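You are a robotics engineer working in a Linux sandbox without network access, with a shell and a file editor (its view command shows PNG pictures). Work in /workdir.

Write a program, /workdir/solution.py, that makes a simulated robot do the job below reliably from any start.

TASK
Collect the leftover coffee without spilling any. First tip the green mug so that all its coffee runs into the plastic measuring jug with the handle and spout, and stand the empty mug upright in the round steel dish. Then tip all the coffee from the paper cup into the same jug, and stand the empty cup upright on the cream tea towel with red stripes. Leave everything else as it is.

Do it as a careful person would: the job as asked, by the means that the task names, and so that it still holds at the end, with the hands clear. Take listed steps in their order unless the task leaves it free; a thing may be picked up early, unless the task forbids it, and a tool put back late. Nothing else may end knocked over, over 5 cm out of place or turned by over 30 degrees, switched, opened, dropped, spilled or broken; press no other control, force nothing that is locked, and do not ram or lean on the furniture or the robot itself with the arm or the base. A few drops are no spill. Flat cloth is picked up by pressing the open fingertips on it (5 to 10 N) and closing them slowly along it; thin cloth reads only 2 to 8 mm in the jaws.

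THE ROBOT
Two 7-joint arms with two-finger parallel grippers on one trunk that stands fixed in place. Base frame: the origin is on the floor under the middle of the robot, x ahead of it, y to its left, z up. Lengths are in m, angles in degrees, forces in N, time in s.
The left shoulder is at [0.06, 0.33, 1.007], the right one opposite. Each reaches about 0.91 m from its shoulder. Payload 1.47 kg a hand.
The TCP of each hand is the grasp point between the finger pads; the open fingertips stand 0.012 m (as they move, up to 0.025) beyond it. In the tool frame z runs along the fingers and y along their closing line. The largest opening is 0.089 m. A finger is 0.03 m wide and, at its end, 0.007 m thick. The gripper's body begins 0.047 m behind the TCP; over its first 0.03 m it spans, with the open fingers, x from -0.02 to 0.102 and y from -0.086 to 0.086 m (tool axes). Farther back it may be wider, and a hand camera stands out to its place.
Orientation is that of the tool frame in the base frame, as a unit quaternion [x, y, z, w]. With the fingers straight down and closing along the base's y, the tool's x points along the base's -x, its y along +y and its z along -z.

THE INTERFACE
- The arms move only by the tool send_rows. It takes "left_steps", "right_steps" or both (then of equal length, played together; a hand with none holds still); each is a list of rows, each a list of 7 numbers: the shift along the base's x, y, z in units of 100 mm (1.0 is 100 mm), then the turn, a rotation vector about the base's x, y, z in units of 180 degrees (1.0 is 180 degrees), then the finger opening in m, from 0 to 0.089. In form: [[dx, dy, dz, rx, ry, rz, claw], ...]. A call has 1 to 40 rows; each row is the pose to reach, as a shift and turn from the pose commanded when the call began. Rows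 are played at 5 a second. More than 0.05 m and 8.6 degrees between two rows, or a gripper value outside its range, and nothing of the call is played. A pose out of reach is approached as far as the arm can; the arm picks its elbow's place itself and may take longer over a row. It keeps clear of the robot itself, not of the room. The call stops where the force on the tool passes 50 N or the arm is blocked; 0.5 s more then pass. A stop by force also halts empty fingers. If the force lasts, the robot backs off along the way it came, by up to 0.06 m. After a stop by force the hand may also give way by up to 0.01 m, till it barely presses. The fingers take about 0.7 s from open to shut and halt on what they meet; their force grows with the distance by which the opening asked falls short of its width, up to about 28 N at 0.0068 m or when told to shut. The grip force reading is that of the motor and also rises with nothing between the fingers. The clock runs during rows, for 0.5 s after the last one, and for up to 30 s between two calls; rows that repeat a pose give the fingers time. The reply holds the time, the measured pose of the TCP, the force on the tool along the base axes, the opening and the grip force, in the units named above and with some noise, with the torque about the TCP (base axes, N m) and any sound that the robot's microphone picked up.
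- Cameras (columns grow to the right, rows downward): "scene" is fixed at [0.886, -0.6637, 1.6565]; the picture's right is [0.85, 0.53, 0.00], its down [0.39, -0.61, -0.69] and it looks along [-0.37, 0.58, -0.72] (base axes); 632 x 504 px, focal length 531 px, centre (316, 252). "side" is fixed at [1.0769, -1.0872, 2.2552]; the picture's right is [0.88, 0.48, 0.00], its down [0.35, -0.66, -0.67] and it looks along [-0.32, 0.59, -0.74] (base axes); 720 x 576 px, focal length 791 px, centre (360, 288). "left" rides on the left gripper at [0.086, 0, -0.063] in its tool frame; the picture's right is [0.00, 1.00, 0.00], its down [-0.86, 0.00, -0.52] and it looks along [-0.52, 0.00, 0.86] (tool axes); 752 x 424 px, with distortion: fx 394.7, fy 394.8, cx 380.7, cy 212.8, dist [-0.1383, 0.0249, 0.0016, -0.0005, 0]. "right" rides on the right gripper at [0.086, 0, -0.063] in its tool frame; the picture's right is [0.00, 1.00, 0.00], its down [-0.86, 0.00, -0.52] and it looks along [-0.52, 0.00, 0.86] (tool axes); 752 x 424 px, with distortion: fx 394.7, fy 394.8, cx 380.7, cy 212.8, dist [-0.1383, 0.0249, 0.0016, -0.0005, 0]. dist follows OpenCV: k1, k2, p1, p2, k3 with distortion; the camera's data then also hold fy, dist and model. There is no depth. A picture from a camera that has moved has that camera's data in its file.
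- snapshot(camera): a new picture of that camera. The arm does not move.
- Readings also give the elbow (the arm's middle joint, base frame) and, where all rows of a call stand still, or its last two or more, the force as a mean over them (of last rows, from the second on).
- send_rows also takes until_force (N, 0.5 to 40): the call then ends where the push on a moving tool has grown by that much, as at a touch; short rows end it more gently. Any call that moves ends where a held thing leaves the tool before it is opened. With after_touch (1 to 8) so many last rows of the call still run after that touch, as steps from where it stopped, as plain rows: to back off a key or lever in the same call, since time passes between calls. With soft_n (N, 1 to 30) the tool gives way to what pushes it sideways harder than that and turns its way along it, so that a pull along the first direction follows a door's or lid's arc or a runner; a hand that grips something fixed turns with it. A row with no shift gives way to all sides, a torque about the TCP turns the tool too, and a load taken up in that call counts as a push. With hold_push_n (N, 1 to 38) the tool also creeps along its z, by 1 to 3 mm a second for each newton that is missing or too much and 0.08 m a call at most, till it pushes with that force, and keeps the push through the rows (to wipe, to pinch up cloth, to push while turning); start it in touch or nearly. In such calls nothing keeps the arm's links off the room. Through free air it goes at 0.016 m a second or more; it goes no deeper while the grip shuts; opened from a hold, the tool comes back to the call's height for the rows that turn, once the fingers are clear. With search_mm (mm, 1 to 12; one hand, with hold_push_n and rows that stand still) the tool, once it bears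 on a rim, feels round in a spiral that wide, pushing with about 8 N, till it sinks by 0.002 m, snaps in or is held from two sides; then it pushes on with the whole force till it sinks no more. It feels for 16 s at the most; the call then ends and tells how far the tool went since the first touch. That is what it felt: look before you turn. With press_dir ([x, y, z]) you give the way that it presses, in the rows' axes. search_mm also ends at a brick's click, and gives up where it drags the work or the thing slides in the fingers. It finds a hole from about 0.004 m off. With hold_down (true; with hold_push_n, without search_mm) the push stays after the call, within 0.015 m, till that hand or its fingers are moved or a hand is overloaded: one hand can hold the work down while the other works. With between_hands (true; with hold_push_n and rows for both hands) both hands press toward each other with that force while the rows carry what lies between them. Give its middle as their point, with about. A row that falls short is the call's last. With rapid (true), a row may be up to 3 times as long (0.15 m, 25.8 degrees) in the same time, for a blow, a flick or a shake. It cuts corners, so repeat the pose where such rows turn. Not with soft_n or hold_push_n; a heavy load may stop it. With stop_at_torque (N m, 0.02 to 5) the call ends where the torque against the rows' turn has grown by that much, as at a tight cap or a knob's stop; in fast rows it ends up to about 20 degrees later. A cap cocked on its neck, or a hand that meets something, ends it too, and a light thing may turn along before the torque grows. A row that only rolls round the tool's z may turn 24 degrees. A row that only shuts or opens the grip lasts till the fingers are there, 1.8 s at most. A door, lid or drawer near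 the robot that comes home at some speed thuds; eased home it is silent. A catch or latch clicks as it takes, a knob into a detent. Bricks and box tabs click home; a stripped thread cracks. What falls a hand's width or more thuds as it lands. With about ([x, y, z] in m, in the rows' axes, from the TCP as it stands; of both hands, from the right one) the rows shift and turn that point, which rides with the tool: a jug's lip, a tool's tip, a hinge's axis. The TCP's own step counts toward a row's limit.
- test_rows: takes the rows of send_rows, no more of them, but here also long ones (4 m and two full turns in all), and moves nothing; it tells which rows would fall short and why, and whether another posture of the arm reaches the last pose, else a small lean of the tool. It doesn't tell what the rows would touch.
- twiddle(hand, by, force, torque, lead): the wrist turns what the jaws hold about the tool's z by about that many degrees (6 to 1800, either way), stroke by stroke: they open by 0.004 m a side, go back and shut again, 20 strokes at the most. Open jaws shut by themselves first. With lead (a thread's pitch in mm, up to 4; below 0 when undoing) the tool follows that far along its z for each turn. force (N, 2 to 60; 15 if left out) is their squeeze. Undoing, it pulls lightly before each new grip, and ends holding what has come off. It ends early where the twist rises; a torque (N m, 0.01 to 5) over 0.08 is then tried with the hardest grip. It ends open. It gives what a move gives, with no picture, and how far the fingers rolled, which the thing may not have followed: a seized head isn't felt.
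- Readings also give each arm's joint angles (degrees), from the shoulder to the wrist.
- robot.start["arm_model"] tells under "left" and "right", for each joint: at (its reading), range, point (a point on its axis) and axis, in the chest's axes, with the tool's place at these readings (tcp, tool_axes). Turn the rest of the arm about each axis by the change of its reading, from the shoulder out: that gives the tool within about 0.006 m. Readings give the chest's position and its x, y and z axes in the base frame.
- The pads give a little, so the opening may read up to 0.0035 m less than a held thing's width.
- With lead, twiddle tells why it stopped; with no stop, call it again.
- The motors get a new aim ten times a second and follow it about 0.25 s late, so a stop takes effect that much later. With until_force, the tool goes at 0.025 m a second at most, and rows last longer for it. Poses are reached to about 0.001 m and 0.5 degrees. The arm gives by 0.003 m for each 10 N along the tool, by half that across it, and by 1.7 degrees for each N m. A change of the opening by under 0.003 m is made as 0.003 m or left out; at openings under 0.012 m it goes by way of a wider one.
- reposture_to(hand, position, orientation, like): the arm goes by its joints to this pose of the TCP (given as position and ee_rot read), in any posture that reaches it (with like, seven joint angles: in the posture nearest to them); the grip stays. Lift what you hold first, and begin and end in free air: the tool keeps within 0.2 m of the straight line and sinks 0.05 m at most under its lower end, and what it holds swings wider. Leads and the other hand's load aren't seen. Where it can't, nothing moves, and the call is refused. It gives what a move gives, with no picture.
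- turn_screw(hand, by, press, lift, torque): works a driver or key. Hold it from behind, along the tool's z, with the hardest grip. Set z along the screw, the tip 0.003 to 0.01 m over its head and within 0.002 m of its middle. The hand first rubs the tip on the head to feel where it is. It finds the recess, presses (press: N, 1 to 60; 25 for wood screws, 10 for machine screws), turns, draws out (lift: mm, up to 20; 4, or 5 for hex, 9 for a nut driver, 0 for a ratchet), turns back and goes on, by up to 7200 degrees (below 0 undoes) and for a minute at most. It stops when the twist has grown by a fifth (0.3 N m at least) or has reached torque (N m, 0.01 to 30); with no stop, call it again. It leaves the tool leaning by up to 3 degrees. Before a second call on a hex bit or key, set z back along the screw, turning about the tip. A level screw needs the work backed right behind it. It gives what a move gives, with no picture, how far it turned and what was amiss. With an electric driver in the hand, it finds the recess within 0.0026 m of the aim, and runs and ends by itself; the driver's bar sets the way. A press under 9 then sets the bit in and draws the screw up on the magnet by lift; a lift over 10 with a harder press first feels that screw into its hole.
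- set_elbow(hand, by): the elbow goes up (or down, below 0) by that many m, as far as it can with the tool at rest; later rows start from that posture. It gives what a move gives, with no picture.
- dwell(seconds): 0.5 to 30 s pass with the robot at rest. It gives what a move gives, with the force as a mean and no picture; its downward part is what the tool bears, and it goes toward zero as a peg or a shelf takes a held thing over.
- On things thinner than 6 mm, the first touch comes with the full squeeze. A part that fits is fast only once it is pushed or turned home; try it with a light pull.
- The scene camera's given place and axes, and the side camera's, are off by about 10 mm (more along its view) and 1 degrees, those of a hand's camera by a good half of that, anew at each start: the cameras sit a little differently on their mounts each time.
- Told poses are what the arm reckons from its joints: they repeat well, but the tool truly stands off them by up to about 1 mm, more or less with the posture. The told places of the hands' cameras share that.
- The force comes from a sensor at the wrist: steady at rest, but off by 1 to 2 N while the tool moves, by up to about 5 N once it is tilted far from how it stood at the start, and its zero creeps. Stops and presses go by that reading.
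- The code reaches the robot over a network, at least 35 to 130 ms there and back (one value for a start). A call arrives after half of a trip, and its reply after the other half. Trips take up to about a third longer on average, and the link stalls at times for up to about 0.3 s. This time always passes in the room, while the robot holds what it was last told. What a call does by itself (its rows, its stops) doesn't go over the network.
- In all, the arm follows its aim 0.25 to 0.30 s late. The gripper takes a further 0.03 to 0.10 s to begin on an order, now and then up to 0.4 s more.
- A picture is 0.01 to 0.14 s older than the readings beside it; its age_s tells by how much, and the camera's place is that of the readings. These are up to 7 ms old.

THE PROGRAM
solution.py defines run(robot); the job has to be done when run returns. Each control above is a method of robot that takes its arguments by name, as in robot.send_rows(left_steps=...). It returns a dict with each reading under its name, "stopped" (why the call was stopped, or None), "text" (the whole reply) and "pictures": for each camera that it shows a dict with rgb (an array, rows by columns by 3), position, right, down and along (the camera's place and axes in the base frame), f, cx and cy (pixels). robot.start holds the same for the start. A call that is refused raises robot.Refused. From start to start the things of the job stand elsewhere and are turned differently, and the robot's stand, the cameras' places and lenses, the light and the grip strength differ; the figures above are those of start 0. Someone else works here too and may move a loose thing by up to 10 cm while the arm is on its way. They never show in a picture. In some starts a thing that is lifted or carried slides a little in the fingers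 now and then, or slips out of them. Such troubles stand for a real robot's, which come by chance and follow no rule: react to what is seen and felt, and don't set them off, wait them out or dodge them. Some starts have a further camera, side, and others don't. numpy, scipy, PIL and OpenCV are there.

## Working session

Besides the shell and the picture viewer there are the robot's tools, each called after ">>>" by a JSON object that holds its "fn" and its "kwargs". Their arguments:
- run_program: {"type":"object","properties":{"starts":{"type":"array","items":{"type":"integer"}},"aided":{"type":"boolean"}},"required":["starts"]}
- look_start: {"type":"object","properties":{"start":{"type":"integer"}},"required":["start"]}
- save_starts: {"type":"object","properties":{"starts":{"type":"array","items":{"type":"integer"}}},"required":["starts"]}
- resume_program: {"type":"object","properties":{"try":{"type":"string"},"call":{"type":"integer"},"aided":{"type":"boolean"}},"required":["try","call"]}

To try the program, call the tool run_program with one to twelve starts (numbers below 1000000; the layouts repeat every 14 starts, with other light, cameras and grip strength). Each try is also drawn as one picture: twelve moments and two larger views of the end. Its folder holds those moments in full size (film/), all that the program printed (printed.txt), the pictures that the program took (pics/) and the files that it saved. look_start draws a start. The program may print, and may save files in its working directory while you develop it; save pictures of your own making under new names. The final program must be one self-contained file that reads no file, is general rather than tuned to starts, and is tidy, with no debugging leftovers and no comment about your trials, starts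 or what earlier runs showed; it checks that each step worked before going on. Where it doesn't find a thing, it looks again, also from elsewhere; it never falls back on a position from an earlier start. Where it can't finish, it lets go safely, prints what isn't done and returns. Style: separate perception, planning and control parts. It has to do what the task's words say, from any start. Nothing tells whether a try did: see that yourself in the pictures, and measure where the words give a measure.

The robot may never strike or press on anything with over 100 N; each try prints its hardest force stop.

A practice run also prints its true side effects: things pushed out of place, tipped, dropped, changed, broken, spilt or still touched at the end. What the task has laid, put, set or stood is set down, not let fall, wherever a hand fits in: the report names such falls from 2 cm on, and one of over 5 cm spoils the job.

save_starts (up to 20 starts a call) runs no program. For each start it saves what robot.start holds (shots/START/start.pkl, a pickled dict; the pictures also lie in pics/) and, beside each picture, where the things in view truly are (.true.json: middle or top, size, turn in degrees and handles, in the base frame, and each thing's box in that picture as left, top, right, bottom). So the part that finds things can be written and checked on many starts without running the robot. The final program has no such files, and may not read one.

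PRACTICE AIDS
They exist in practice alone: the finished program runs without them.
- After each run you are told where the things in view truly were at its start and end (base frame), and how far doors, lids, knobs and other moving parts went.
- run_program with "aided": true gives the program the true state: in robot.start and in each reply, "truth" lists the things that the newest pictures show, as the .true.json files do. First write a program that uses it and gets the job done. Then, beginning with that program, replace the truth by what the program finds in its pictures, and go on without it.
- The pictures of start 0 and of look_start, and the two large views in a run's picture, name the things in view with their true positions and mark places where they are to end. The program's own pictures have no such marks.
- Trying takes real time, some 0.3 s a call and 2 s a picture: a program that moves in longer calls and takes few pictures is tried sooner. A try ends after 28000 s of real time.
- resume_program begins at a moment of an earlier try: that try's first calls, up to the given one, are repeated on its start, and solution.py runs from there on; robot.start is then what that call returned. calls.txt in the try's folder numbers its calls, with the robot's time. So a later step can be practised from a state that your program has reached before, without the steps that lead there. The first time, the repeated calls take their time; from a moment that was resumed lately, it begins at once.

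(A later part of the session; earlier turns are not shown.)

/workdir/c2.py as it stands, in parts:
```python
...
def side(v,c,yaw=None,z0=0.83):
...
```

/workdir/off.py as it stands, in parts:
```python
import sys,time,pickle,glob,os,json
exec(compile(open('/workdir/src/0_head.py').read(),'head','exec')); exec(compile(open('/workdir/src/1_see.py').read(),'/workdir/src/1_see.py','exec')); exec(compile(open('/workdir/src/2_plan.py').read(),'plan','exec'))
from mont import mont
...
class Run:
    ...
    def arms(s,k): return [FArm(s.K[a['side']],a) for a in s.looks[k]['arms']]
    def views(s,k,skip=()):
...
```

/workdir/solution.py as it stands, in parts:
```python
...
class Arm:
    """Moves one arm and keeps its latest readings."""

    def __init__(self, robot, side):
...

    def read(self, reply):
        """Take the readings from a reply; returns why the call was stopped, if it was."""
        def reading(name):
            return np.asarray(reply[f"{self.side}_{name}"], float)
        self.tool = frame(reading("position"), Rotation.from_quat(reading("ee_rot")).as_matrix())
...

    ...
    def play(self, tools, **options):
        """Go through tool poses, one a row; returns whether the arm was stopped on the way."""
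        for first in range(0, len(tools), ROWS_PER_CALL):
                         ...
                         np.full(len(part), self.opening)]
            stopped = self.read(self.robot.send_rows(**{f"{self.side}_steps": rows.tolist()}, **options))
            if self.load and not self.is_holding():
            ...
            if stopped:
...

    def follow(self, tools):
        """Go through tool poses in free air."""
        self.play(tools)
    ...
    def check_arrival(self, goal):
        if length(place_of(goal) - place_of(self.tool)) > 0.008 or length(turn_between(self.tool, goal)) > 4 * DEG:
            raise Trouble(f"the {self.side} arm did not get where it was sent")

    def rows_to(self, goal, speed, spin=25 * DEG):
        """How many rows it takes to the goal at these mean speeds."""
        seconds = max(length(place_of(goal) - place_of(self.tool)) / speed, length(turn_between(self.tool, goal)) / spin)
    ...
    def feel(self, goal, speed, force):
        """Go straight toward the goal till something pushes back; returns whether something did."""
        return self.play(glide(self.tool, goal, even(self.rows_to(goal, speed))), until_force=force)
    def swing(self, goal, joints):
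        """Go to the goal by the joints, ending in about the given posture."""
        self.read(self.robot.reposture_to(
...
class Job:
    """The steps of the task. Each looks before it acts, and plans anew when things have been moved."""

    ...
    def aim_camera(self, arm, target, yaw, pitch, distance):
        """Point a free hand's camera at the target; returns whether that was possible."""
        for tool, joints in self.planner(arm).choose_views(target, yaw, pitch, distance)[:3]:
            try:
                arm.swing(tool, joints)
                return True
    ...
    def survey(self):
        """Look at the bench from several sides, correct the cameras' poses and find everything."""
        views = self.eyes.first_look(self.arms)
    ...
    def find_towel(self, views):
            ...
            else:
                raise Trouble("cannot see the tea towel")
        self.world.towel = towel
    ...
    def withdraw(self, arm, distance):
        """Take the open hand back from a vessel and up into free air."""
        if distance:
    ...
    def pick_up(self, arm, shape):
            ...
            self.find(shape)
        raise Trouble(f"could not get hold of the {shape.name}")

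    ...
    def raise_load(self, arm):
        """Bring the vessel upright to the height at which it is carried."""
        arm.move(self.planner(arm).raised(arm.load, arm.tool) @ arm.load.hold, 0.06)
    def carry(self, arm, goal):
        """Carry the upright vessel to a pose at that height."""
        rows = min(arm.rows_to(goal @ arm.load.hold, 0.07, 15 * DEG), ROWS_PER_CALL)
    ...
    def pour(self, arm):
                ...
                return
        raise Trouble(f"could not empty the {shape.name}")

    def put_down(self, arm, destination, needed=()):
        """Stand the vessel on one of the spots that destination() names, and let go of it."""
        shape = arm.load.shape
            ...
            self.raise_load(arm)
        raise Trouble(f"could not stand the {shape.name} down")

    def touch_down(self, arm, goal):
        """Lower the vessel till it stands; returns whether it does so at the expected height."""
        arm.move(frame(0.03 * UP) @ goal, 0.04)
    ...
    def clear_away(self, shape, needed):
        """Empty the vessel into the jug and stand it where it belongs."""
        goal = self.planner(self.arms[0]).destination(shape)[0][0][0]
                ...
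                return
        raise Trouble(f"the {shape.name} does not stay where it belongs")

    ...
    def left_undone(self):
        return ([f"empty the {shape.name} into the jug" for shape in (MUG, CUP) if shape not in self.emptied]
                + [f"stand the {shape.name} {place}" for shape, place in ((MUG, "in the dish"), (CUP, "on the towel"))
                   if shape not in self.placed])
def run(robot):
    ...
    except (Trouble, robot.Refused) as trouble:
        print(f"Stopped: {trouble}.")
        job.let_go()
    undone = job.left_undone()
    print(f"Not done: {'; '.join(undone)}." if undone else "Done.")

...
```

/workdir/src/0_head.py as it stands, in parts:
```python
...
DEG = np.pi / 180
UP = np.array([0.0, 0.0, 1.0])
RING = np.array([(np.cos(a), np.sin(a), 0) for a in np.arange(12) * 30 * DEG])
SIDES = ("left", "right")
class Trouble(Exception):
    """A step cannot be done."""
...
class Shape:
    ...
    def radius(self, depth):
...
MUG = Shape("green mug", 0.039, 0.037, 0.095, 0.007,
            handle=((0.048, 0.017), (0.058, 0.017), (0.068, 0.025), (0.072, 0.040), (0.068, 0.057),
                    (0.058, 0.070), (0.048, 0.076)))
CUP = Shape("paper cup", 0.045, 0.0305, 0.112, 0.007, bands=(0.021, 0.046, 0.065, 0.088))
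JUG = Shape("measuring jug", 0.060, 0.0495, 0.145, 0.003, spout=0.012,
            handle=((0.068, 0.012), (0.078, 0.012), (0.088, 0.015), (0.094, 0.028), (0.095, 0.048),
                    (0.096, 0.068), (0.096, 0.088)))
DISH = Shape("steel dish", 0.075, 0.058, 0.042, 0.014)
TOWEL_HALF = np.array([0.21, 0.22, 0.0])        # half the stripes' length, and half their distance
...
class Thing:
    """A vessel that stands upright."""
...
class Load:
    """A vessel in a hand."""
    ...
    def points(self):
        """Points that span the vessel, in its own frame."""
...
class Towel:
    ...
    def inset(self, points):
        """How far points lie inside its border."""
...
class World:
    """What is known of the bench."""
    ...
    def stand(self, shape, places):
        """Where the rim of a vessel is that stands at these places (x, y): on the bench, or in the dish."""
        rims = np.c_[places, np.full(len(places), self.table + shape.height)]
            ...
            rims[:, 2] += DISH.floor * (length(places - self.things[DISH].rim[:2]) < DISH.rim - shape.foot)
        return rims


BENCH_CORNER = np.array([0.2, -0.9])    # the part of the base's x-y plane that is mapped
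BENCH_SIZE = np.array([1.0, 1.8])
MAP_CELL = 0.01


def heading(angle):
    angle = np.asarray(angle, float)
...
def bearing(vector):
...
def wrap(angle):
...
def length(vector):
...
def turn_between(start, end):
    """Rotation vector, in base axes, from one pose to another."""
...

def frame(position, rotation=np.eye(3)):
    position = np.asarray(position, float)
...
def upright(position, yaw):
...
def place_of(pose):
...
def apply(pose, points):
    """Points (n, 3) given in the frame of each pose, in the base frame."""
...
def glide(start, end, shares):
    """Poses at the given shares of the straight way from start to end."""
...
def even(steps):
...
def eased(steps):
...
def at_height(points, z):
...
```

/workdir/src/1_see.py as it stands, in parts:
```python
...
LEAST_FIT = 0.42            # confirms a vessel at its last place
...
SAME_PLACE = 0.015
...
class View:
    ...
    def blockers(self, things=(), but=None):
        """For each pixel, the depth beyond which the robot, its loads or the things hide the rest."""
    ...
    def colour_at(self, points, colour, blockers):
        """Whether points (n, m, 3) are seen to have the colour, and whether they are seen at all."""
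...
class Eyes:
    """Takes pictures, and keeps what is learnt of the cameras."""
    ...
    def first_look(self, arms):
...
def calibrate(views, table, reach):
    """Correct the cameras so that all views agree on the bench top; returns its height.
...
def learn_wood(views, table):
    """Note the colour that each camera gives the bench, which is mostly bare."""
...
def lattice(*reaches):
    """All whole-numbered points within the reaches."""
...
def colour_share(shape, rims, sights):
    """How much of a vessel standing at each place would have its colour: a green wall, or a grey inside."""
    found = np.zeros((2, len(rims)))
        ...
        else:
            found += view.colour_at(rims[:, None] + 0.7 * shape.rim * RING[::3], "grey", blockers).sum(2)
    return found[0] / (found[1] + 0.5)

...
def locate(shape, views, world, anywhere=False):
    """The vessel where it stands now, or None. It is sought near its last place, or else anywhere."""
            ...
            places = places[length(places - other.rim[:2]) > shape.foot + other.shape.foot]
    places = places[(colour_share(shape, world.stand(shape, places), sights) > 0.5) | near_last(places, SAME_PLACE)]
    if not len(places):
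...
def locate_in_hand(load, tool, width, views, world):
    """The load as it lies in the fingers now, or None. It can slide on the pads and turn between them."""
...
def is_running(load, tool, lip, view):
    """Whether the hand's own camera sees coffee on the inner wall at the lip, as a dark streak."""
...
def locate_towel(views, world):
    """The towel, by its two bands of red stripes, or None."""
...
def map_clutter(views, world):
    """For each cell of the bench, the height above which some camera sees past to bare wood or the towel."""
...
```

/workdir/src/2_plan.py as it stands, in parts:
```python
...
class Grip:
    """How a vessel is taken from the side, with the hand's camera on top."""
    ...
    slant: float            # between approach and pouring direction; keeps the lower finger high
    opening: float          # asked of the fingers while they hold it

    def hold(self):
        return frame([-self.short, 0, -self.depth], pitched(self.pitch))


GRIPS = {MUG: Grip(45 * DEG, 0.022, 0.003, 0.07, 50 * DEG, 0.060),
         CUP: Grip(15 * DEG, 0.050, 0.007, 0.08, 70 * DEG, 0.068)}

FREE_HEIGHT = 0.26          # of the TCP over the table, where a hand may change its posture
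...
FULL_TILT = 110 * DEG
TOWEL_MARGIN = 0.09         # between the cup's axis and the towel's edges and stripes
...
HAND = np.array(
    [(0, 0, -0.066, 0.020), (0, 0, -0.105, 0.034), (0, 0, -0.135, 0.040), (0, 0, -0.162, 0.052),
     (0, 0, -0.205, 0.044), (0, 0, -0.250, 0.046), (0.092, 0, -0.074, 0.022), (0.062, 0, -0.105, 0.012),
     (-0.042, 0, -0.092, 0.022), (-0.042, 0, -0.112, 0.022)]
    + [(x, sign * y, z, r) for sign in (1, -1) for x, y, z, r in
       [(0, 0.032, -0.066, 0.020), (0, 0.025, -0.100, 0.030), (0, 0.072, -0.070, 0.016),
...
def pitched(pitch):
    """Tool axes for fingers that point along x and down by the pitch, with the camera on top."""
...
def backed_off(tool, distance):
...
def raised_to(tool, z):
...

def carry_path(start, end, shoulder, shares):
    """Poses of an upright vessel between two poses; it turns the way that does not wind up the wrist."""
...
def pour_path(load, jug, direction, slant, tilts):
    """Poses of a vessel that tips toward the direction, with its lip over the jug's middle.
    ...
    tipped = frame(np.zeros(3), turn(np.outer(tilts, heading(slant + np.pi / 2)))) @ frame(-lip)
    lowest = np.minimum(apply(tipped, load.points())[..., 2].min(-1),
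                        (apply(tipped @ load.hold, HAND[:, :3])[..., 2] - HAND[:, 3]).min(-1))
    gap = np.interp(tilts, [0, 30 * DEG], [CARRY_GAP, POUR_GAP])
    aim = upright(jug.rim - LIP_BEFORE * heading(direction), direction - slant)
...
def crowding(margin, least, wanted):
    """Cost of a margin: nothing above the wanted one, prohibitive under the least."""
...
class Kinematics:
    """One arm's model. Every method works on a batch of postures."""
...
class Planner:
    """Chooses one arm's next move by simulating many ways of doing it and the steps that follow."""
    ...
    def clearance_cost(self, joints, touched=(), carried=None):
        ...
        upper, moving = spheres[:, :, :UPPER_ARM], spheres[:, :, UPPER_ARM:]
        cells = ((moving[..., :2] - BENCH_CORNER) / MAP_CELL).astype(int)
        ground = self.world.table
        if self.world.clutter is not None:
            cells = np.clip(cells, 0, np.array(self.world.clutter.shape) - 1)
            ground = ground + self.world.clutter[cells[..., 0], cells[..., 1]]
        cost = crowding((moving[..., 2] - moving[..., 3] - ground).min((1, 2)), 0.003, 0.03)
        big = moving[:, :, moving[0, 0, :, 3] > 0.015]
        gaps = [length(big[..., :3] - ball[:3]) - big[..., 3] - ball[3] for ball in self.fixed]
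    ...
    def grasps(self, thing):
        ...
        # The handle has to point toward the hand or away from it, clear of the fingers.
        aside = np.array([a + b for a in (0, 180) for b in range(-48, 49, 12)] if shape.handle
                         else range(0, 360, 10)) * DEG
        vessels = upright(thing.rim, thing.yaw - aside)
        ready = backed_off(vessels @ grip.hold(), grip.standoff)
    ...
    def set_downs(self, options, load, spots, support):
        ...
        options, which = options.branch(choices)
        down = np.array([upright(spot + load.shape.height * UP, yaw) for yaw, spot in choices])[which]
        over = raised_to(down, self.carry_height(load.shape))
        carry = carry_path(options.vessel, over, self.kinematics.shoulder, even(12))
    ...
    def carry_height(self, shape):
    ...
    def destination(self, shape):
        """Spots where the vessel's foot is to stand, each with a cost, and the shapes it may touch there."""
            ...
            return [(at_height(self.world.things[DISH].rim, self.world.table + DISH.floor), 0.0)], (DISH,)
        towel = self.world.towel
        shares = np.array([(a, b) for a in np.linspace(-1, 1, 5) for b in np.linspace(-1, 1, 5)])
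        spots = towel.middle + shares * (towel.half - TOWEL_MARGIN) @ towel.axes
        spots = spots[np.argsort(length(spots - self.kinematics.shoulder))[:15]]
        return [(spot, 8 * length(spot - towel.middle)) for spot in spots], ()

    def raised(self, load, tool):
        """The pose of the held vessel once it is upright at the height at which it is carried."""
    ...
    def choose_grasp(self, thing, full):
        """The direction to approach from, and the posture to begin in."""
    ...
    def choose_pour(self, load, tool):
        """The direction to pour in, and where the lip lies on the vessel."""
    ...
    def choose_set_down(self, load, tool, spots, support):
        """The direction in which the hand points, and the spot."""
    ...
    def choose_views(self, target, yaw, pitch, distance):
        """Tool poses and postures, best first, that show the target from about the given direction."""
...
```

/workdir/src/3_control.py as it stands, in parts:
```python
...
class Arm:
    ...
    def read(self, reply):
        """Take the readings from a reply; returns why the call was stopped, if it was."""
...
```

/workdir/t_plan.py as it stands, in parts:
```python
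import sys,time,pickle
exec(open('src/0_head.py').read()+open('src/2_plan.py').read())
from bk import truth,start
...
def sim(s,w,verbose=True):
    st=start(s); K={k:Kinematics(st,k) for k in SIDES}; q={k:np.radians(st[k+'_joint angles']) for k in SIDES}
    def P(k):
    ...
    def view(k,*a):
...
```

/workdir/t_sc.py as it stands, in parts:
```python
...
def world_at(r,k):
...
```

View /workdir/v/a.png

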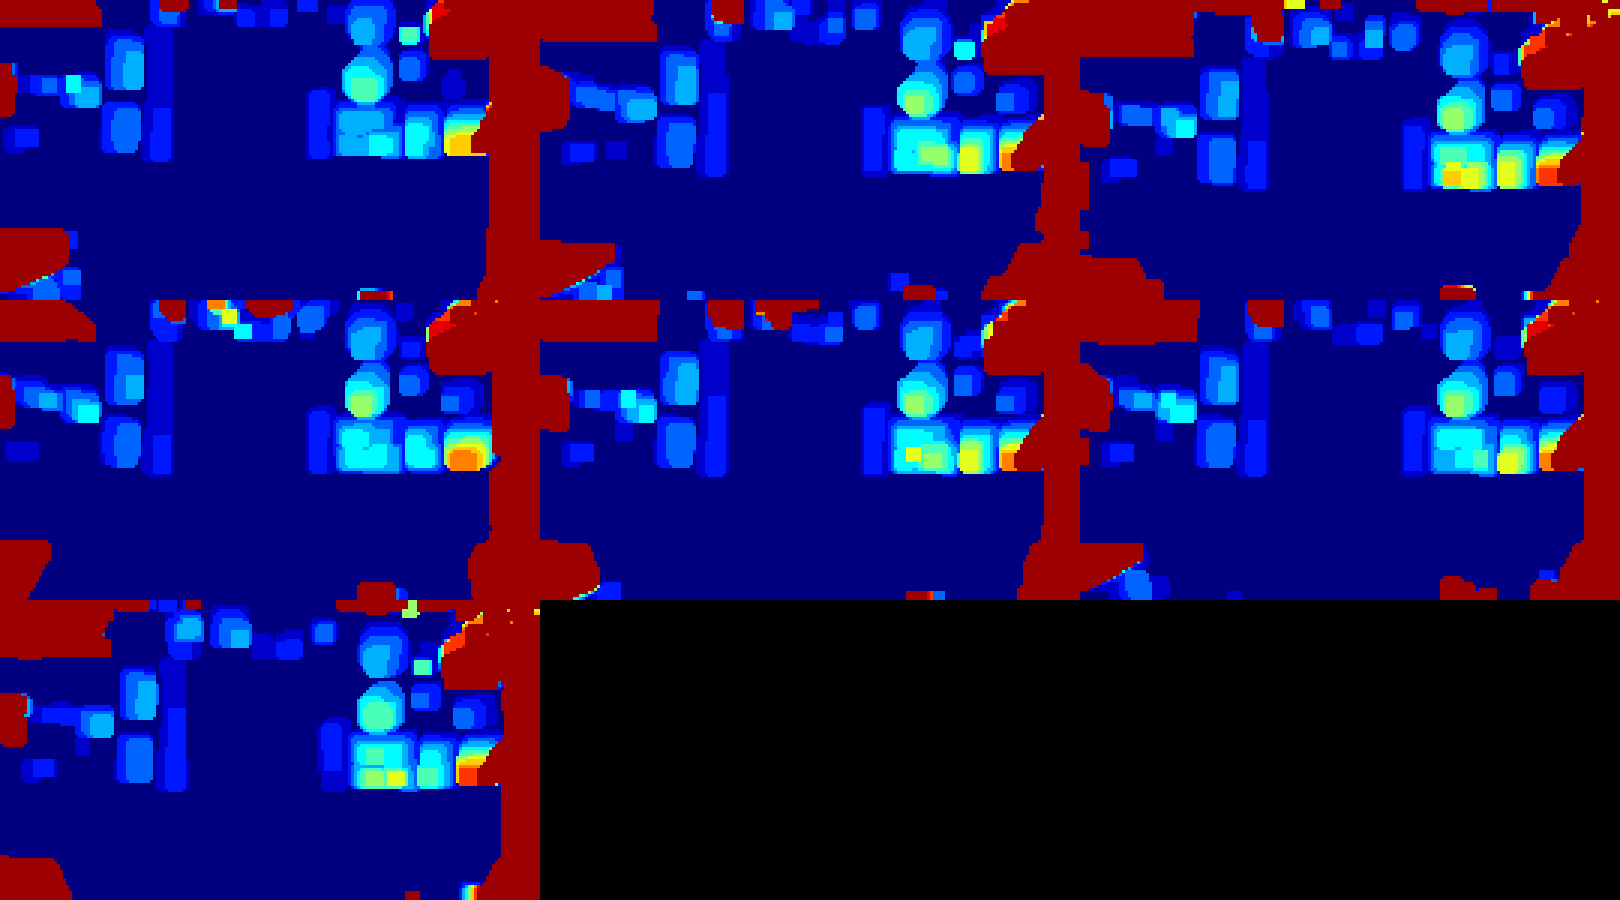

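```bash
cd /workdir; python3 - <<'E'
s=open('src/1_see.py').read()
s=s.replace('''            found += view.colour_at(rims[:, None] + 0.7 * shape.rim * RING[::3], "grey", blockers).sum(2)
''','''            mouth = rims[:, None] + 0.5 * shape.rim * RING[::3]
            found += view.colour_at(mouth, "grey" if shape is CUP else "pale", blockers).sum(2)
''')
s=s.replace('a green wall, or a grey inside','a green wall, or a plain inside')
open('src/1_see.py','w').write(s)
E
(python3 t_fp.py runs/005_start0 runs/006_start{1,2,4} > /tmp/a.txt &  python3 t_fp.py runs/006_start{5,6,7} > /tmp/b.txt; wait); cat /tmp/a.txt /tmp/b.txt
cat > t_share.py <<'E'
from t_sc import *
for d in sys.argv[1:]:
    r=Run(d); r.calibrate(); rows={sh:[] for sh in (MUG,JUG,CUP,DISH)}
    for k in range(0,len(r.looks)):
        V=r.views(k,('side',)); w=world_at(r,k)
        for sh in rows:
            if sh not in w.things: continue
            sights=[(v,v.blockers([t for t in w.things.values() if t.shape is not DISH],sh)) for v in V]
            rows[sh].append('%d'%(100*colour_share(sh,w.things[sh].rim[None],sights)[0]))
    for sh in rows: print(d[-2:],sh.name[-3:],' '.join(rows[sh]))
E
python3 t_share.py runs/005_start0 runs/006_* | sort -k2,2 -s
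```

```text
_start0 0 24 19 33 | 0 24 22 33 | 8 24 20 40 | 14 21 27 30 | 10 23 27 32 | 15 29 22 36
_start1 0 26 23 38 | 0 23 28 30 | 0 27 22 42 | 18 22 28 27 | 20 23 29 27 | 36 19 22 36
_start2 0 31 23 38 | 15 25 27 36 | 14 22 26 46 | 0 25 35 29 | 11 20 36 28 | 10 25 24 39
_start4 0 26 29 32 | 18 27 22 34 | 0 29 18 34 | 0 25 34 36 | 12 25 34 36 | 19 19 22 33
_start5 0 26 20 34 | 0 25 22 30 | 14 28 22 43 | 0 25 29 31 | 22 29 32 | 17 30 24 39
_start6 9 22 23 40 | 0 26 31 41 | 7 28 22 44 | 6 23 22 29 | 16 30 23 38 | 28 25 24 36
_start7 0 28 19 33 | 0 28 23 33 | 0 22 24 45 | 12 23 35 31 | 21 25 35 33 | 19 25 24 39
t0 cup 94 93 94 88 88 88 88 88 88 88 88 88 88 88 88 88 96 96 91 47
t1 cup 94 94 94 66 66 66 66 66 66 66 66 66 66 66 66 66 96 96 96 94
t2 cup 94 94 93 0 0 0 0 0 0 0 0 0 0 0 0 0 96 96 95 70
t4 cup 94 94 94 88 88 88 88 88 88 88 88 88 88 88 88 88 96 96 96 93
t5 cup 94 94 94 88 88 88 88 88 88 88 88 88 88 88 88 88 88 88 88 88 88 88 88 88 88 96 96 93 94
t6 cup 94 94 94 88 88 88 88 88 88 88 88 88 88 88 88 88 96 96 96 56
t7 cup 95 94 94 88 88 88 88 88 88 88 88 88 88 88 88 88 95 96 95 82
t0 ish 80 82 80 84 66 57 80 44 76 57 80 44 44 82 76 5 26 7 7 18 7 5 7 7 30 18 7 7 5
t1 ish 63 75 73 92 73 66 70 73 67 53 50 73 73 73 72 0 0 0 0 0 0 0 0 0 0 0 0 0 0
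t2 ish 80 82 82 82 88 66 82 66 57 66 66 66 66 82 92 0 0 0 0 0 0 0 0 0 0 0 0 0 0
t4 ish 82 94 94 94 58 88 93 88 90 88 88 88 88 94 85 18 0 0 0 0 0 0 0 0 0 0 0 0 0
t5 ish 79 81 81 81 76 81 81 76 81 81 66 81 80 85 0 57 6 63 56 78 45 45 81 77 0 44 0 0 24 26 0 0 0 28 28 0 0 0
t6 ish 62 66 73 73 80 50 73 50 59 56 41 50 50 73 72 2 0 0 0 0 0 0 0 0 0 0 0 0 0
t7 ish 85 82 82 82 44 66 78 80 70 68 64 80 80 82 76 28 0 0 0 0 0 0 0 0 0 0 0 0 0
t0 jug 96 92 96 96 94 94 96 94 95 96 95 94 94 94 94 94 96 94 94 96 82 82 84 93 82 82 88 94 92
t1 jug 96 94 96 95 94 94 94 93 88 96 94 93 93 94 94 94 96 94 94 94 94 85 95 94 94 94 88 94 94
t2 jug 96 95 96 95 94 94 96 94 88 96 95 94 94 94 94 94 96 94 94 96 90 93 80 92 75 75 88 94 94
t4 jug 96 95 96 96 94 94 96 93 86 95 94 66 66 94 94 94 96 94 94 96 94 85 85 94 94 94 93 94 94
t5 jug 96 95 96 96 94 95 96 94 96 96 94 96 96 94 94 96 94 95 96 80 94 94 94 94 94 96 94 94 96 90 93 82 92 90 90 94 94 94
t6 jug 96 94 96 94 94 94 94 93 88 96 95 93 93 94 94 94 96 94 94 95 94 94 85 92 94 94 88 94 92
t7 jug 96 94 96 94 94 94 94 94 80 96 94 94 94 94 94 94 96 94 94 95 88 76 93 93 88 88 92 88 88
t0 mug 92 89 89 76 71 71 87 91 83 83 91 83 83 83 83 83 83 87 83 91
t1 mug 91 93 93 85 82 81 85 91 83 83 91 91 91 87 83 91 91 91 83 91
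t2 mug 89 93 89 71 76 66 84 91 82 82 91 91 82 82 82 91 91 91 87 91
t4 mug 85 91 88 68 60 0 85 90 80 80 90 90 80 80 80 90 90 90 80 90
t5 mug 88 84 84 44 36 36 31 26 36 30 26 63 65 67 44 85 91 83 83 91 91 83 83 83 91 91 91 76 91
t6 mug 92 89 93 84 79 85 85 91 83 83 91 91 83 83 83 91 91 91 91 91
t7 mug 90 93 75 77 70 76 85 84 84 84 84 84 84 84 84 84 84 91 91 91
```

```bash
cd /workdir; python3 - <<'E'
s=open('src/1_see.py').read()
s=s.replace('sights) > 0.5) | near_last','sights) > 0.33) | near_last')
open('src/1_see.py','w').write(s)

p=open('src/2_plan.py').read()
p=p.replace('''    opening: float          # asked of the fingers while they hold it

    def hold(self):
        return frame([-self.short, 0, -self.depth], pitched(self.pitch))


GRIPS = {MUG: Grip(45 * DEG, 0.022, 0.003, 0.07, 50 * DEG, 0.060),
         CUP: Grip(15 * DEG, 0.050, 0.007, 0.08, 70 * DEG, 0.068)}
''','''    squeeze: float          # by how much the fingers are asked to close past its wall
    soft: bool              # it gives way before a touch can be felt

    def hold(self):
        return frame([-self.short, 0, -self.depth], pitched(self.pitch))


GRIPS = {MUG: Grip(45 * DEG, 0.022, 0.003, 0.07, 50 * DEG, 0.017, False),
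         CUP: Grip(15 * DEG, 0.050, 0.007, 0.08, 70 * DEG, 0.009, True)}
''')
p=p.replace('''def carry_path(''','''def opening_for(load):
    return 2 * load.shape.radius(-load.hold[2, 3]) - GRIPS[load.shape].squeeze


def hand_bottom(tool):
    return (apply(tool, HAND[:, :3])[..., 2] - HAND[:, 3]).min(-1)


def standing(load, spot, yaw):
    """Pose of the vessel with its foot on the spot, leaving room for its handle and for the hand under it."""
    aside = 0.005 * bool(load.shape.handle) * heading(yaw + load.handle)
    return upright(spot - aside + max(load.shape.height, 0.008 - hand_bottom(load.hold)) * UP, yaw)


def carry_path(''')
p=p.replace('''    lowest = np.minimum(apply(tipped, load.points())[..., 2].min(-1),
                        (apply(tipped @ load.hold, HAND[:, :3])[..., 2] - HAND[:, 3]).min(-1))
''','''    lowest = np.minimum(apply(tipped, load.points())[..., 2].min(-1), hand_bottom(tipped @ load.hold))
''')
p=p.replace('''        cells = ((moving[..., :2] - BENCH_CORNER) / MAP_CELL).astype(int)
        ground = self.world.table
        if self.world.clutter is not None:
            cells = np.clip(cells, 0, np.array(self.world.clutter.shape) - 1)
            ground = ground + self.world.clutter[cells[..., 0], cells[..., 1]]
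        cost = crowding((moving[..., 2] - moving[..., 3] - ground).min((1, 2)), 0.003, 0.03)
''','''        over_table = moving[..., 2] - moving[..., 3] - self.world.table
        cost = crowding(over_table.min((1, 2)), 0.003, 0.03)
        cost += 200 * np.clip((self.world.clutter_at(moving[..., :3]) - over_table).max((1, 2)), 0, 0.06)
''')
p=p.replace('''        aside = np.array([a + b for a in (0, 180) for b in range(-48, 49, 12)] if shape.handle
                         else range(0, 360, 10)) * DEG
''','''        aside = np.array([*range(-48, 49, 12), *range(156, 205, 12)] if shape.handle else range(0, 360, 10)) * DEG
''')
p=p.replace('''        down = np.array([upright(spot + load.shape.height * UP, yaw) for yaw, spot in choices])[which]
''','''        down = np.array([standing(load, spot, yaw) for yaw, spot in choices])[which]
''')
p=p.replace('''        towel = self.world.towel
        shares = np.array([(a, b) for a in np.linspace(-1, 1, 5) for b in np.linspace(-1, 1, 5)])
        spots = towel.middle + shares * (towel.half - TOWEL_MARGIN) @ towel.axes
        spots = spots[np.argsort(length(spots - self.kinematics.shoulder))[:15]]
        return [(spot, 8 * length(spot - towel.middle)) for spot in spots], ()
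''','''        towel = self.world.towel.pose
        spots = apply(towel, lattice(2, 2, 0) / 2 * (TOWEL_HALF - TOWEL_MARGIN))
        spots = spots[np.argsort(length(spots - self.kinematics.shoulder))[:15]]
        return [(spot, 8 * length(spot - place_of(towel))) for spot in spots], ()

    def spare_spots(self, origin):
        """The same for putting a vessel back on the bare bench, where it came from or next to it."""
        spots = origin + 0.03 * lattice(1, 3, 0)
        return [(spot, 50 * length(spot - origin)) for spot in spots if not self.world.clutter_at(spot)], ()
''')
open('src/2_plan.py','w').write(p)

h=open('src/0_head.py').read()
h=h.replace('''        return rims

''','''        return rims

    def clutter_at(self, points):
        if self.clutter is None:
            return 0.0
        cells = np.clip((points[..., :2] - BENCH_CORNER) // MAP_CELL, 0, np.subtract(self.clutter.shape, 1)).astype(int)
        return self.clutter[cells[..., 0], cells[..., 1]]

''')
open('src/0_head.py','w').write(h)
E
cat > src/3_control.py <<'E'
# ======================================================================================
# Control
# ======================================================================================

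OPEN = 0.089
ROW_TIME = 0.2
ROWS_PER_CALL = 40


class Slipped(Trouble):
    """The fingers seem to have lost their vessel."""


class Arm:
    """Moves one arm and keeps its latest readings."""

    def __init__(self, robot, side):
        self.robot, self.side = robot, side
        self.kinematics = Kinematics(robot.start, side)
        self.opening, self.load = OPEN, None
        self.read(robot.start)

    def read(self, reply):
        """Take the readings from a reply; returns why the call was stopped, if it was."""
        def reading(name):
            return np.asarray(reply[f"{self.side}_{name}"], float)
        self.tool = frame(reading("position"), Rotation.from_quat(reading("ee_rot")).as_matrix())
        self.joints, self.width = np.radians(reading("joint angles")), reading("width")
        return reply.get("stopped")

    def spheres(self):
        return self.kinematics.spheres(self.joints[None])[0]

    def play(self, tools, **options):
        """Go through tool poses, one a row; returns whether the arm was stopped on the way."""
        for first in range(0, len(tools), ROWS_PER_CALL):
            part = tools[first:first + ROWS_PER_CALL]
            rows = np.c_[(place_of(part) - place_of(self.tool)) / 0.1, turn_between(self.tool, part) / np.pi,
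                         np.full(len(part), self.opening)]
            stopped = self.read(self.robot.send_rows(**{f"{self.side}_steps": rows.tolist()}, **options))
            if self.load and "left the tool" in (stopped or ""):
                raise Slipped(f"the {self.load.shape.name} slipped in the fingers")
            if stopped:
                return True
        return False

    def follow(self, tools):
        """Go through tool poses in free air."""
        self.play(tools)
        self.check_arrival(tools[-1])

    def is_at(self, goal, distance, angle):
        return length(place_of(goal) - place_of(self.tool)) < distance and length(turn_between(self.tool, goal)) < angle

    def check_arrival(self, goal):
        if not self.is_at(goal, 0.008, 4 * DEG):
            raise Trouble(f"the {self.side} arm did not get where it was sent")

    def rows_to(self, goal, speed, spin=25 * DEG):
        """How many rows it takes to the goal at these mean speeds."""
        seconds = max(length(place_of(goal) - place_of(self.tool)) / speed, length(turn_between(self.tool, goal)) / spin)
        return int(seconds / ROW_TIME) + 2

    def move(self, goal, speed=0.08):
        if not self.is_at(goal, 0.002, 1.5 * DEG):
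            self.follow(glide(self.tool, goal, eased(self.rows_to(goal, speed))))

    def feel(self, goal, speed, force):
        """Go straight toward the goal till something pushes back; returns whether something did."""
        return self.play(glide(self.tool, goal, even(self.rows_to(goal, speed))), until_force=force)

    def swing(self, goal, joints):
        """Go to the goal by the joints, ending in about the given posture."""
        self.read(self.robot.reposture_to(
            hand=self.side, position=place_of(goal).tolist(),
            orientation=Rotation.from_matrix(goal[:3, :3]).as_quat().tolist(), like=np.degrees(joints).tolist()))
        self.check_arrival(goal)

    def set_fingers(self, opening):
        self.opening = float(opening)
        self.play(np.repeat(self.tool[None], 5, 0))

    def release(self):
        self.load = None
        self.set_fingers(OPEN)

    def rest(self, seconds):
        self.read(self.robot.dwell(seconds=seconds))


E
cat > src/4_job.py <<'E'
# ======================================================================================
# The job
# ======================================================================================

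ATTEMPTS = 5
VESSELS = (MUG, JUG, CUP, DISH)
LOOK_TILTS = (30 * DEG, 55 * DEG)       # at these the jug and the hold are checked again
EMPTY_TILT = 100 * DEG                  # beyond this a vessel's wall slopes down to its lip
POUR_SPEED = 10 * DEG
RETURN_SPEED = 18 * DEG


def has_moved(before, after):
    return length(after.rim - before.rim) > SAME_PLACE or abs(wrap(after.yaw - before.yaw)) > 25 * DEG


class Job:
    """The steps of the task. Each looks before it acts, and plans anew when things have been moved."""

    def __init__(self, robot):
        self.robot = robot
        self.arms = [Arm(robot, side) for side in SIDES]
        self.eyes = Eyes(robot)
        self.world, self.views = None, []
        self.origins = {}
        self.emptied, self.placed = set(), set()

    def other(self, arm):
        return self.arms[arm is self.arms[0]]

    def planner(self, arm):
        return Planner(arm.kinematics, arm.joints, self.world, self.other(arm).spheres())

    def free_height(self):
        return self.world.table + FREE_HEIGHT

    # ---- looking

    def aim_camera(self, arm, target, yaw, pitch, distance):
        """Point a free hand's camera at the target; returns whether that was possible.

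        The yaw counts toward the bench's middle, from that hand's side.
        """
        yaw *= -np.sign(arm.kinematics.shoulder[1])
        for tool, joints in self.planner(arm).choose_views(target, yaw, pitch, distance)[:3]:
            try:
                arm.swing(tool, joints)
                return True
            except self.robot.Refused:
                continue
        return False

    def other_views(self, targets):
        """Take pictures of the targets from ever new places, with the hands that are empty."""
        for yaw, pitch in ((70, 45), (20, 65), (110, 60), (45, 30)):
            for target in targets:
                for arm in sorted(self.arms, key=lambda arm: length(arm.kinematics.shoulder - target)):
                    if not arm.load and self.aim_camera(arm, target, yaw * DEG, pitch * DEG, 0.5):
                        self.views = self.eyes.look(self.arms)
                        yield self.views
                        break

    def across_bench(self):
        return [at_height([0.55, y, 0], self.world.table) for y in (0.0, 0.35, -0.35)]

    def survey(self):
        """Look at the bench from several sides, correct the cameras' poses and find everything."""
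        first = self.eyes.first_look(self.arms)
        self.world = World(calibrate(first, min(arm.tool[2, 3] for arm in self.arms) - 0.4, 0.25))
        learn_wood(first, self.world.table)
        views = self.eyes.first_look(self.arms)
        for yaw, pitch, outward in ((50 * DEG, 65 * DEG, 1.0), (90 * DEG, 40 * DEG, 0.0)):
            for arm in self.arms:
                ahead = at_height(arm.kinematics.shoulder * [1, outward, 1] + [0.42, 0, 0], self.world.table)
                self.aim_camera(arm, ahead, yaw, pitch, 0.55)
            views += self.eyes.look(self.arms)
        self.world.table = calibrate(views, self.world.table, 0.06)
        self.update(views, VESSELS)
        self.find(*(shape for shape in VESSELS if shape not in self.world.things))
        self.find_towel(views)
        self.world.clutter = map_clutter(views, self.world)

    def update(self, views, shapes, anywhere=False):
        """Bring the standing vessels up to date with the pictures; returns the shapes that they show."""
        seen = set()
        for shape in shapes:
            thing = locate(shape, views, self.world, anywhere)
            if thing:
                self.world.things[shape] = thing
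                seen.add(shape)
        return seen

    def look(self):
        """Take pictures, and note how the load lies and where things stand; returns the shapes seen standing."""
        self.views = self.eyes.look(self.arms)
        for arm in self.arms:
            if arm.load:
                self.check_hold(arm)
        return self.update(self.views, list(self.world.things))

    def check_hold(self, arm):
        load = locate_in_hand(arm.load, arm.tool, arm.width, self.views, self.world)
        if not load:
            raise Slipped(f"the {arm.load.shape.name} is not seen in the fingers")
        arm.load = load
        if opening_for(load) < arm.opening - 0.003:     # a tapered vessel has slid to where it is slimmer
            arm.set_fingers(opening_for(load))

    def confirm(self, *needed):
        """Look without moving; returns whether the needed vessels are seen and nothing has been moved."""
        before = dict(self.world.things)
        seen = self.look()
        return seen >= set(needed) and not any(has_moved(before[shape], self.world.things[shape]) for shape in seen)

    def find(self, *needed):
        """Look till the needed vessels are seen, from elsewhere if need be. Empty hands must be in free air."""
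        missing = [shape for shape in needed if shape not in self.look()] if needed else []
        if not missing:
            return
        known = [self.world.things[shape].rim for shape in missing if shape in self.world.things]
        for views in self.other_views(known or self.across_bench()):
            missing = [shape for shape in missing
                       if not self.update(views, [shape]) and not self.update(views, [shape], anywhere=True)]
            if not missing:
                return
        raise Trouble(f"cannot see the {' and the '.join(shape.name for shape in missing)} standing")

    def find_towel(self, views):
        more_views = self.other_views([target + [0.2, 0, 0] for target in self.across_bench()])
        while not (towel := locate_towel(views, self.world)):
            more = next(more_views, None)
            if not more:
                raise Trouble("cannot see the tea towel")
            views = views + more
        self.world.towel = towel

    # ---- picking up

    def withdraw(self, arm, distance):
        """Take the open hand back from a vessel and up into free air."""
        arm.move(backed_off(arm.tool, distance), 0.04)
        arm.move(raised_to(arm.tool, max(self.free_height(), arm.tool[2, 3])))

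    def pick_up(self, arm, shape):
        grip = GRIPS[shape]
        for _ in range(ATTEMPTS):
            yaw, posture = self.planner(arm).choose_grasp(self.world.things[shape], shape not in self.emptied)

            def grasp(distance):
                return backed_off(upright(self.world.things[shape].rim, yaw) @ grip.hold(), distance)

            arm.swing(raised_to(grasp(grip.standoff), self.free_height()), posture)
            if self.confirm(shape) and not arm.feel(grasp(grip.standoff), 0.025, 5) and self.confirm(shape):
                if not arm.feel(grasp(0), 0.025, 4) and self.confirm(shape) and self.close_on(arm, shape, yaw):
                    return
                self.withdraw(arm, grip.standoff)
            self.withdraw(arm, 0)
            self.find(shape)
        raise Trouble(f"could not get hold of the {shape.name}")

    def close_on(self, arm, shape, yaw):
        """Close the fingers on the vessel, if it stands between them, and raise it."""
        thing = self.world.things[shape]
        hold = np.linalg.inv(upright(thing.rim, yaw)) @ arm.tool
        if length(place_of(hold) - place_of(GRIPS[shape].hold())) > 0.008:
            return False
        hold[1, 3] = 0          # the fingers centre it
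        load = Load(shape, hold, thing.yaw - yaw)
        arm.set_fingers(opening_for(load))
        arm.load = load
        self.origins.setdefault(shape, at_height(self.world.things.pop(shape).rim, self.world.table))
        arm.move(frame(0.012 * UP) @ arm.tool, 0.015)
        self.look()
        self.raise_load(arm)
        return True

    def raise_load(self, arm):
        """Bring the vessel upright to the height at which it is carried."""
        arm.move(self.planner(arm).raised(arm.load, arm.tool) @ arm.load.hold, 0.06)

    def carry(self, arm, goal):
        """Carry the upright vessel to a pose at that height."""
        self.raise_load(arm)
        rows = min(arm.rows_to(goal @ arm.load.hold, 0.07, 15 * DEG), ROWS_PER_CALL)
        path = carry_path(arm.load.pose(arm.tool), goal, arm.kinematics.shoulder, eased(rows))
        arm.follow(path @ arm.load.hold)

    # ---- pouring

    def pour(self, arm):
        shape = arm.load.shape
        for _ in range(ATTEMPTS):
            self.find(JUG)
            direction, slant = self.planner(arm).choose_pour(arm.load, arm.tool)
            self.carry(arm, pour_path(arm.load, self.world.things[JUG], direction, slant, np.zeros(1))[0])
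            if self.tip_out(arm, direction, slant):
                self.emptied.add(shape)
                return
        raise Trouble(f"could not empty the {shape.name}")

    def tip_out(self, arm, direction, slant):
        """Tip the vessel while the jug is seen under its lip, and right it again; returns whether it ran dry."""
        def tip(start, end, speed):
            tilts = np.linspace(start, end, int(abs(end - start) / speed / ROW_TIME) + 2)
            path = pour_path(arm.load, jug, direction, slant, tilts) @ arm.load.hold
            arm.move(path[0], 0.04)
            arm.follow(path[1:])

        def has_run_dry():
            arm.rest(2.5)
            self.look()
            own_view = next(view for view in self.views if view.camera.name == arm.side)
            return (arm.load.pose(arm.tool)[2, 2] < np.cos(EMPTY_TILT)
                    and not is_running(arm.load, arm.tool, slant, own_view))

        jug, tilt, dry = self.world.things[JUG], 0.0, False
        for next_tilt in (*LOOK_TILTS, FULL_TILT, FULL_TILT, FULL_TILT):
            if tilt < FULL_TILT and JUG not in self.look() or length(self.world.things[JUG].rim - jug.rim) > SAME_PLACE:
                break
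            jug = self.world.things[JUG]
            tip(tilt, next_tilt, POUR_SPEED)
            tilt = next_tilt
            if dry := tilt == FULL_TILT and has_run_dry():
                break
        tip(tilt, 0.0, RETURN_SPEED)
        return dry

    # ---- putting down

    def put_down(self, arm, destination):
        """Stand the vessel on one of the spots that destination() names, and let go of it."""
        shape, support = arm.load.shape, destination()[1]
        for _ in range(ATTEMPTS):
            self.find(*support)
            yaw, chosen = self.planner(arm).choose_set_down(arm.load, arm.tool, *destination())

            def goal(height=0.0):
                spot = min((spot for spot, _ in destination()[0]), key=lambda spot: length(spot - chosen))
                return standing(arm.load, spot + height * UP, yaw)

            self.carry(arm, raised_to(goal(), self.planner(arm).carry_height(shape)))
            if not self.confirm(*support):
                continue
            arm.move(goal(0.045) @ arm.load.hold, 0.06)
            if self.confirm(*support) and self.touch_down(arm, goal):
                self.stand_clear(arm)
                return
            self.raise_load(arm)
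        raise Trouble(f"could not stand the {shape.name} down")

    def touch_down(self, arm, goal):
        """Lower the vessel till it stands; returns whether it does so at the expected height."""
        soft = GRIPS[arm.load.shape].soft
        arm.move(goal(0.03) @ arm.load.hold, 0.04)
        for _ in range(3):
            touched = arm.feel(goal(-0.003 if soft else -0.008) @ arm.load.hold, 0.01, 2.5)
            self.look()
            if (soft or touched) and arm.load.pose(arm.tool)[2, 3] < goal(0.006)[2, 3]:
                return True
        return False

    def stand_clear(self, arm):
        """Open the hand and take it away; the vessel is expected to stand below where it was held."""
        load, pose = arm.load, arm.load.pose(arm.tool)
        foot = pose[:3, 3] - load.shape.height * pose[:3, 2]
        self.world.things[load.shape] = Thing(load.shape, self.world.stand(load.shape, foot[None, :2])[0],
                                              bearing(pose[:3, 0]) + load.handle, LEAST_FIT)
        arm.release()
        self.withdraw(arm, GRIPS[load.shape].standoff)

    def recover(self, arm):
        """After a slip: go on with the vessel if it is still seen in the fingers, else let it stand."""
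        arm.rest(1.0)
        self.views = self.eyes.look(self.arms)
        try:
            self.check_hold(arm)
            self.raise_load(arm)
        except Slipped:
            self.stand_clear(arm)

    # ---- the whole

    def choose_arm(self, shape):
        """The nearest arm that can deal with the vessel; the other one is set to watch the jug."""
        thing, goal = self.world.things[shape], self.planner(self.arms[0]).destination(shape)[0][0][0]
        for arm in sorted(self.arms, key=lambda arm: length(arm.kinematics.shoulder - [thing.rim, goal]).sum()):
            self.aim_camera(self.other(arm), self.world.things[JUG].rim, 90 * DEG, 35 * DEG, 0.45)
            try:
                self.planner(arm).choose_grasp(thing, shape not in self.emptied)
                return arm
            except Trouble as trouble:
                print(f"With the {arm.side} arm: {trouble}.")
        raise Trouble(f"neither arm can deal with the {shape.name}")

    def is_placed(self, shape):
        """Look whether the vessel stands upright where it belongs."""
        if shape is MUG:
            self.find(MUG, DISH)
            return length((self.world.things[MUG].rim - self.world.things[DISH].rim)[:2]) < DISH.rim - MUG.foot
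        self.find(CUP)
        self.find_towel(self.views)
        return self.world.towel.inset(self.world.things[CUP].rim) > CUP.foot

    def clear_away(self, shape):
        """Empty the vessel into the jug and stand it where it belongs."""
        arm = self.choose_arm(shape)
        for _ in range(ATTEMPTS):
            try:
                if not arm.load:
                    self.pick_up(arm, shape)
                if shape not in self.emptied:
                    self.pour(arm)
                if shape is CUP:
                    self.find_towel(self.views)
                self.put_down(arm, lambda: self.planner(arm).destination(shape))
            except Slipped as trouble:
                print(f"Trying again: {trouble}.")
                self.recover(arm)
            if not arm.load and self.is_placed(shape) and shape in self.emptied:
                self.placed.add(shape)
                return
        raise Trouble(f"the {shape.name} does not stay where it belongs")

    def carry_out(self):
        self.survey()
        self.clear_away(MUG)
        self.clear_away(CUP)
        self.placed.remove(MUG)
        if self.is_placed(MUG):
            self.placed.add(MUG)
        else:
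            self.clear_away(MUG)

    def let_go(self):
        """Stand a vessel that is still held back on the bench, and take the hands up."""
        for arm in self.arms:
            try:
                if arm.load:
                    origin = self.origins[arm.load.shape]
                    self.put_down(arm, lambda: self.planner(arm).spare_spots(origin))
                elif self.world:
                    self.withdraw(arm, 0)
            except (Trouble, self.robot.Refused) as trouble:
                print(f"The {arm.side} hand stays where it is: {trouble}.")

    def left_undone(self):
        return ([f"empty the {shape.name} into the jug" for shape in (MUG, CUP) if shape not in self.emptied]
                + [f"stand the {shape.name} {place}" for shape, place in ((MUG, "in the dish"), (CUP, "on the towel"))
                   if shape not in self.placed])


def run(robot):
    job = Job(robot)
    try:
        job.carry_out()
    except (Trouble, robot.Refused) as trouble:
        print(f"Stopped: {trouble}.")
        job.let_go()
    undone = job.left_undone()
    print(f"Not done: {'; '.join(undone)}." if undone else "Done.")
E
python3 - <<'E'
s=open('/workdir/src/4_job.py').read()
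s=s.replace('''        missing = [shape for shape in needed if shape not in self.look()] if needed else []
''','''        seen = self.look()
        missing = [shape for shape in needed if shape not in seen]
''')
s=s.replace('''        self.find(*(shape for shape in VESSELS if shape not in self.world.things))
''','''        self.find(*(shape for shape in VESSELS if shape not in self.world.things))
''')
open('/workdir/src/4_job.py','w').write(s)
E
grep -h -o "the held thing[^']*" runs/006_start4/printed.txt | head; cat t_plan.py
```

```text
the held thing left the tool; the commanded pose is now the measured one
import sys,time,pickle
exec(open('src/0_head.py').read()+open('src/2_plan.py').read())
from bk import truth,start
np.set_printoptions(precision=2,suppress=True,linewidth=170)
def world_of(T):
    w=World(0.76)
    for sh,n,off in((MUG,'mug',0.019),(JUG,'measuring jug',0.015),(CUP,'paper cup',0)):
        y=T[n]['yaw']*DEG; w.things[sh]=Thing(sh,at_height(np.array(T[n]['centre'])-off*heading(y),0.76+sh.height),y)
    w.things[DISH]=Thing(DISH,at_height(T['parts dish']['top'],0.76+DISH.height))
    m=np.array(T['striped linen tea towel']['centre']); w.towel=Towel(m,np.eye(3)[:2],np.array([.21,.22]))
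    X,Y=np.meshgrid(np.arange(100)*.01+.2,np.arange(180)*.01-.9,indexing='ij')
    w.clutter=np.where((X>m[0]-0.21)&((np.abs(Y-m[1])>0.3)|(X>m[0]+0.21)),0.06+np.maximum(0,X-m[0]+0.05)*2,0)
    return w
def sim(s,w,verbose=True):
    st=start(s); K={k:Kinematics(st,k) for k in SIDES}; q={k:np.radians(st[k+'_joint angles']) for k in SIDES}
    def P(k):
        o=SIDES[k=='left']; return Planner(K[k],q[k],w,K[o].spheres(q[o][None])[0])
    def view(k,*a):
        v=P(k).choose_views(*a); q[k]=v[0][1]
        if verbose>1: print('  view',k,len(v),place_of(v[0][0]),np.degrees(q[k]).round())
    for k,sg in (('left',1),('right',-1)): view(k,np.array([0.5,sg*0.3,0.76]),0,75*DEG,0.5)
    out=[]
    for sh,k,o,sg in((MUG,'left','right',1),(CUP,'right','left',-1)):
        view(o,w.things[JUG].rim,sg*90*DEG,35*DEG,0.45)
        t=time.time(); p=P(k); load=Load(sh,GRIPS[sh].hold(),0.)
        g=p.grasps(w.things[sh]); n1=len(g.cost); g.choice=[(c,i) for i,c in enumerate(g.choice)]
        yaw,qq=p.choose_grasp(w.things[sh],True); t=time.time()-t
        i=[i for (c,i) in g.choice if abs(c[0]-yaw)<1e-6 and np.allclose(c[1],qq)][0]
        load.handle=g.handle[i]; q[k]=g.joints[i]; tool=g.vessel[i]@load.hold
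        p=P(k); d,sl=p.choose_pour(load,tool); o2=p.pours(p.holding(load,tool),load); j=o2.choice.index((d,sl))
        q[k]=o2.joints[j]; tool=o2.vessel[j]@load.hold; p=P(k); o3=p.set_downs(p.holding(load,tool),load,*p.destination(sh))
        if verbose: print(s,sh.name,'t%.0f'%t,'n',n1,'yaw %.0f handle %.0f c %.1f'%(yaw/DEG,wrap(load.handle)/DEG,g.cost[i]),np.degrees(qq).round(),'| pour %.0f %.0f c %.1f'%(wrap(d)/DEG,sl/DEG,o2.cost[j]),np.degrees(q[k]).round(),'| set %.0f'%(wrap(o3.choice[0][0])/DEG),o3.choice[0][1],'c %.1f'%o3.cost[0],np.degrees(o3.joints[0]).round(),flush=True)
        out.append((g.cost[i],o2.cost[j],o3.cost[0]))
        w.things[sh]=Thing(sh,o3.choice[0][1]+sh.height*UP,o3.choice[0][0]+load.handle)
        a=raised_to(backed_off(upright(w.things[sh].rim,o3.choice[0][0])@load.hold,0.07),1.02); q[k]=K[k].approach(o3.joints,a[None],20)[0][0]
    return out
if __name__=='__main__':
    for s in map(int,sys.argv[1:]):
        try: sim(s,world_of(truth(s)),2 if s==0 else 1)
        except Trouble as e: print(s,'TROUBLE',e)
```

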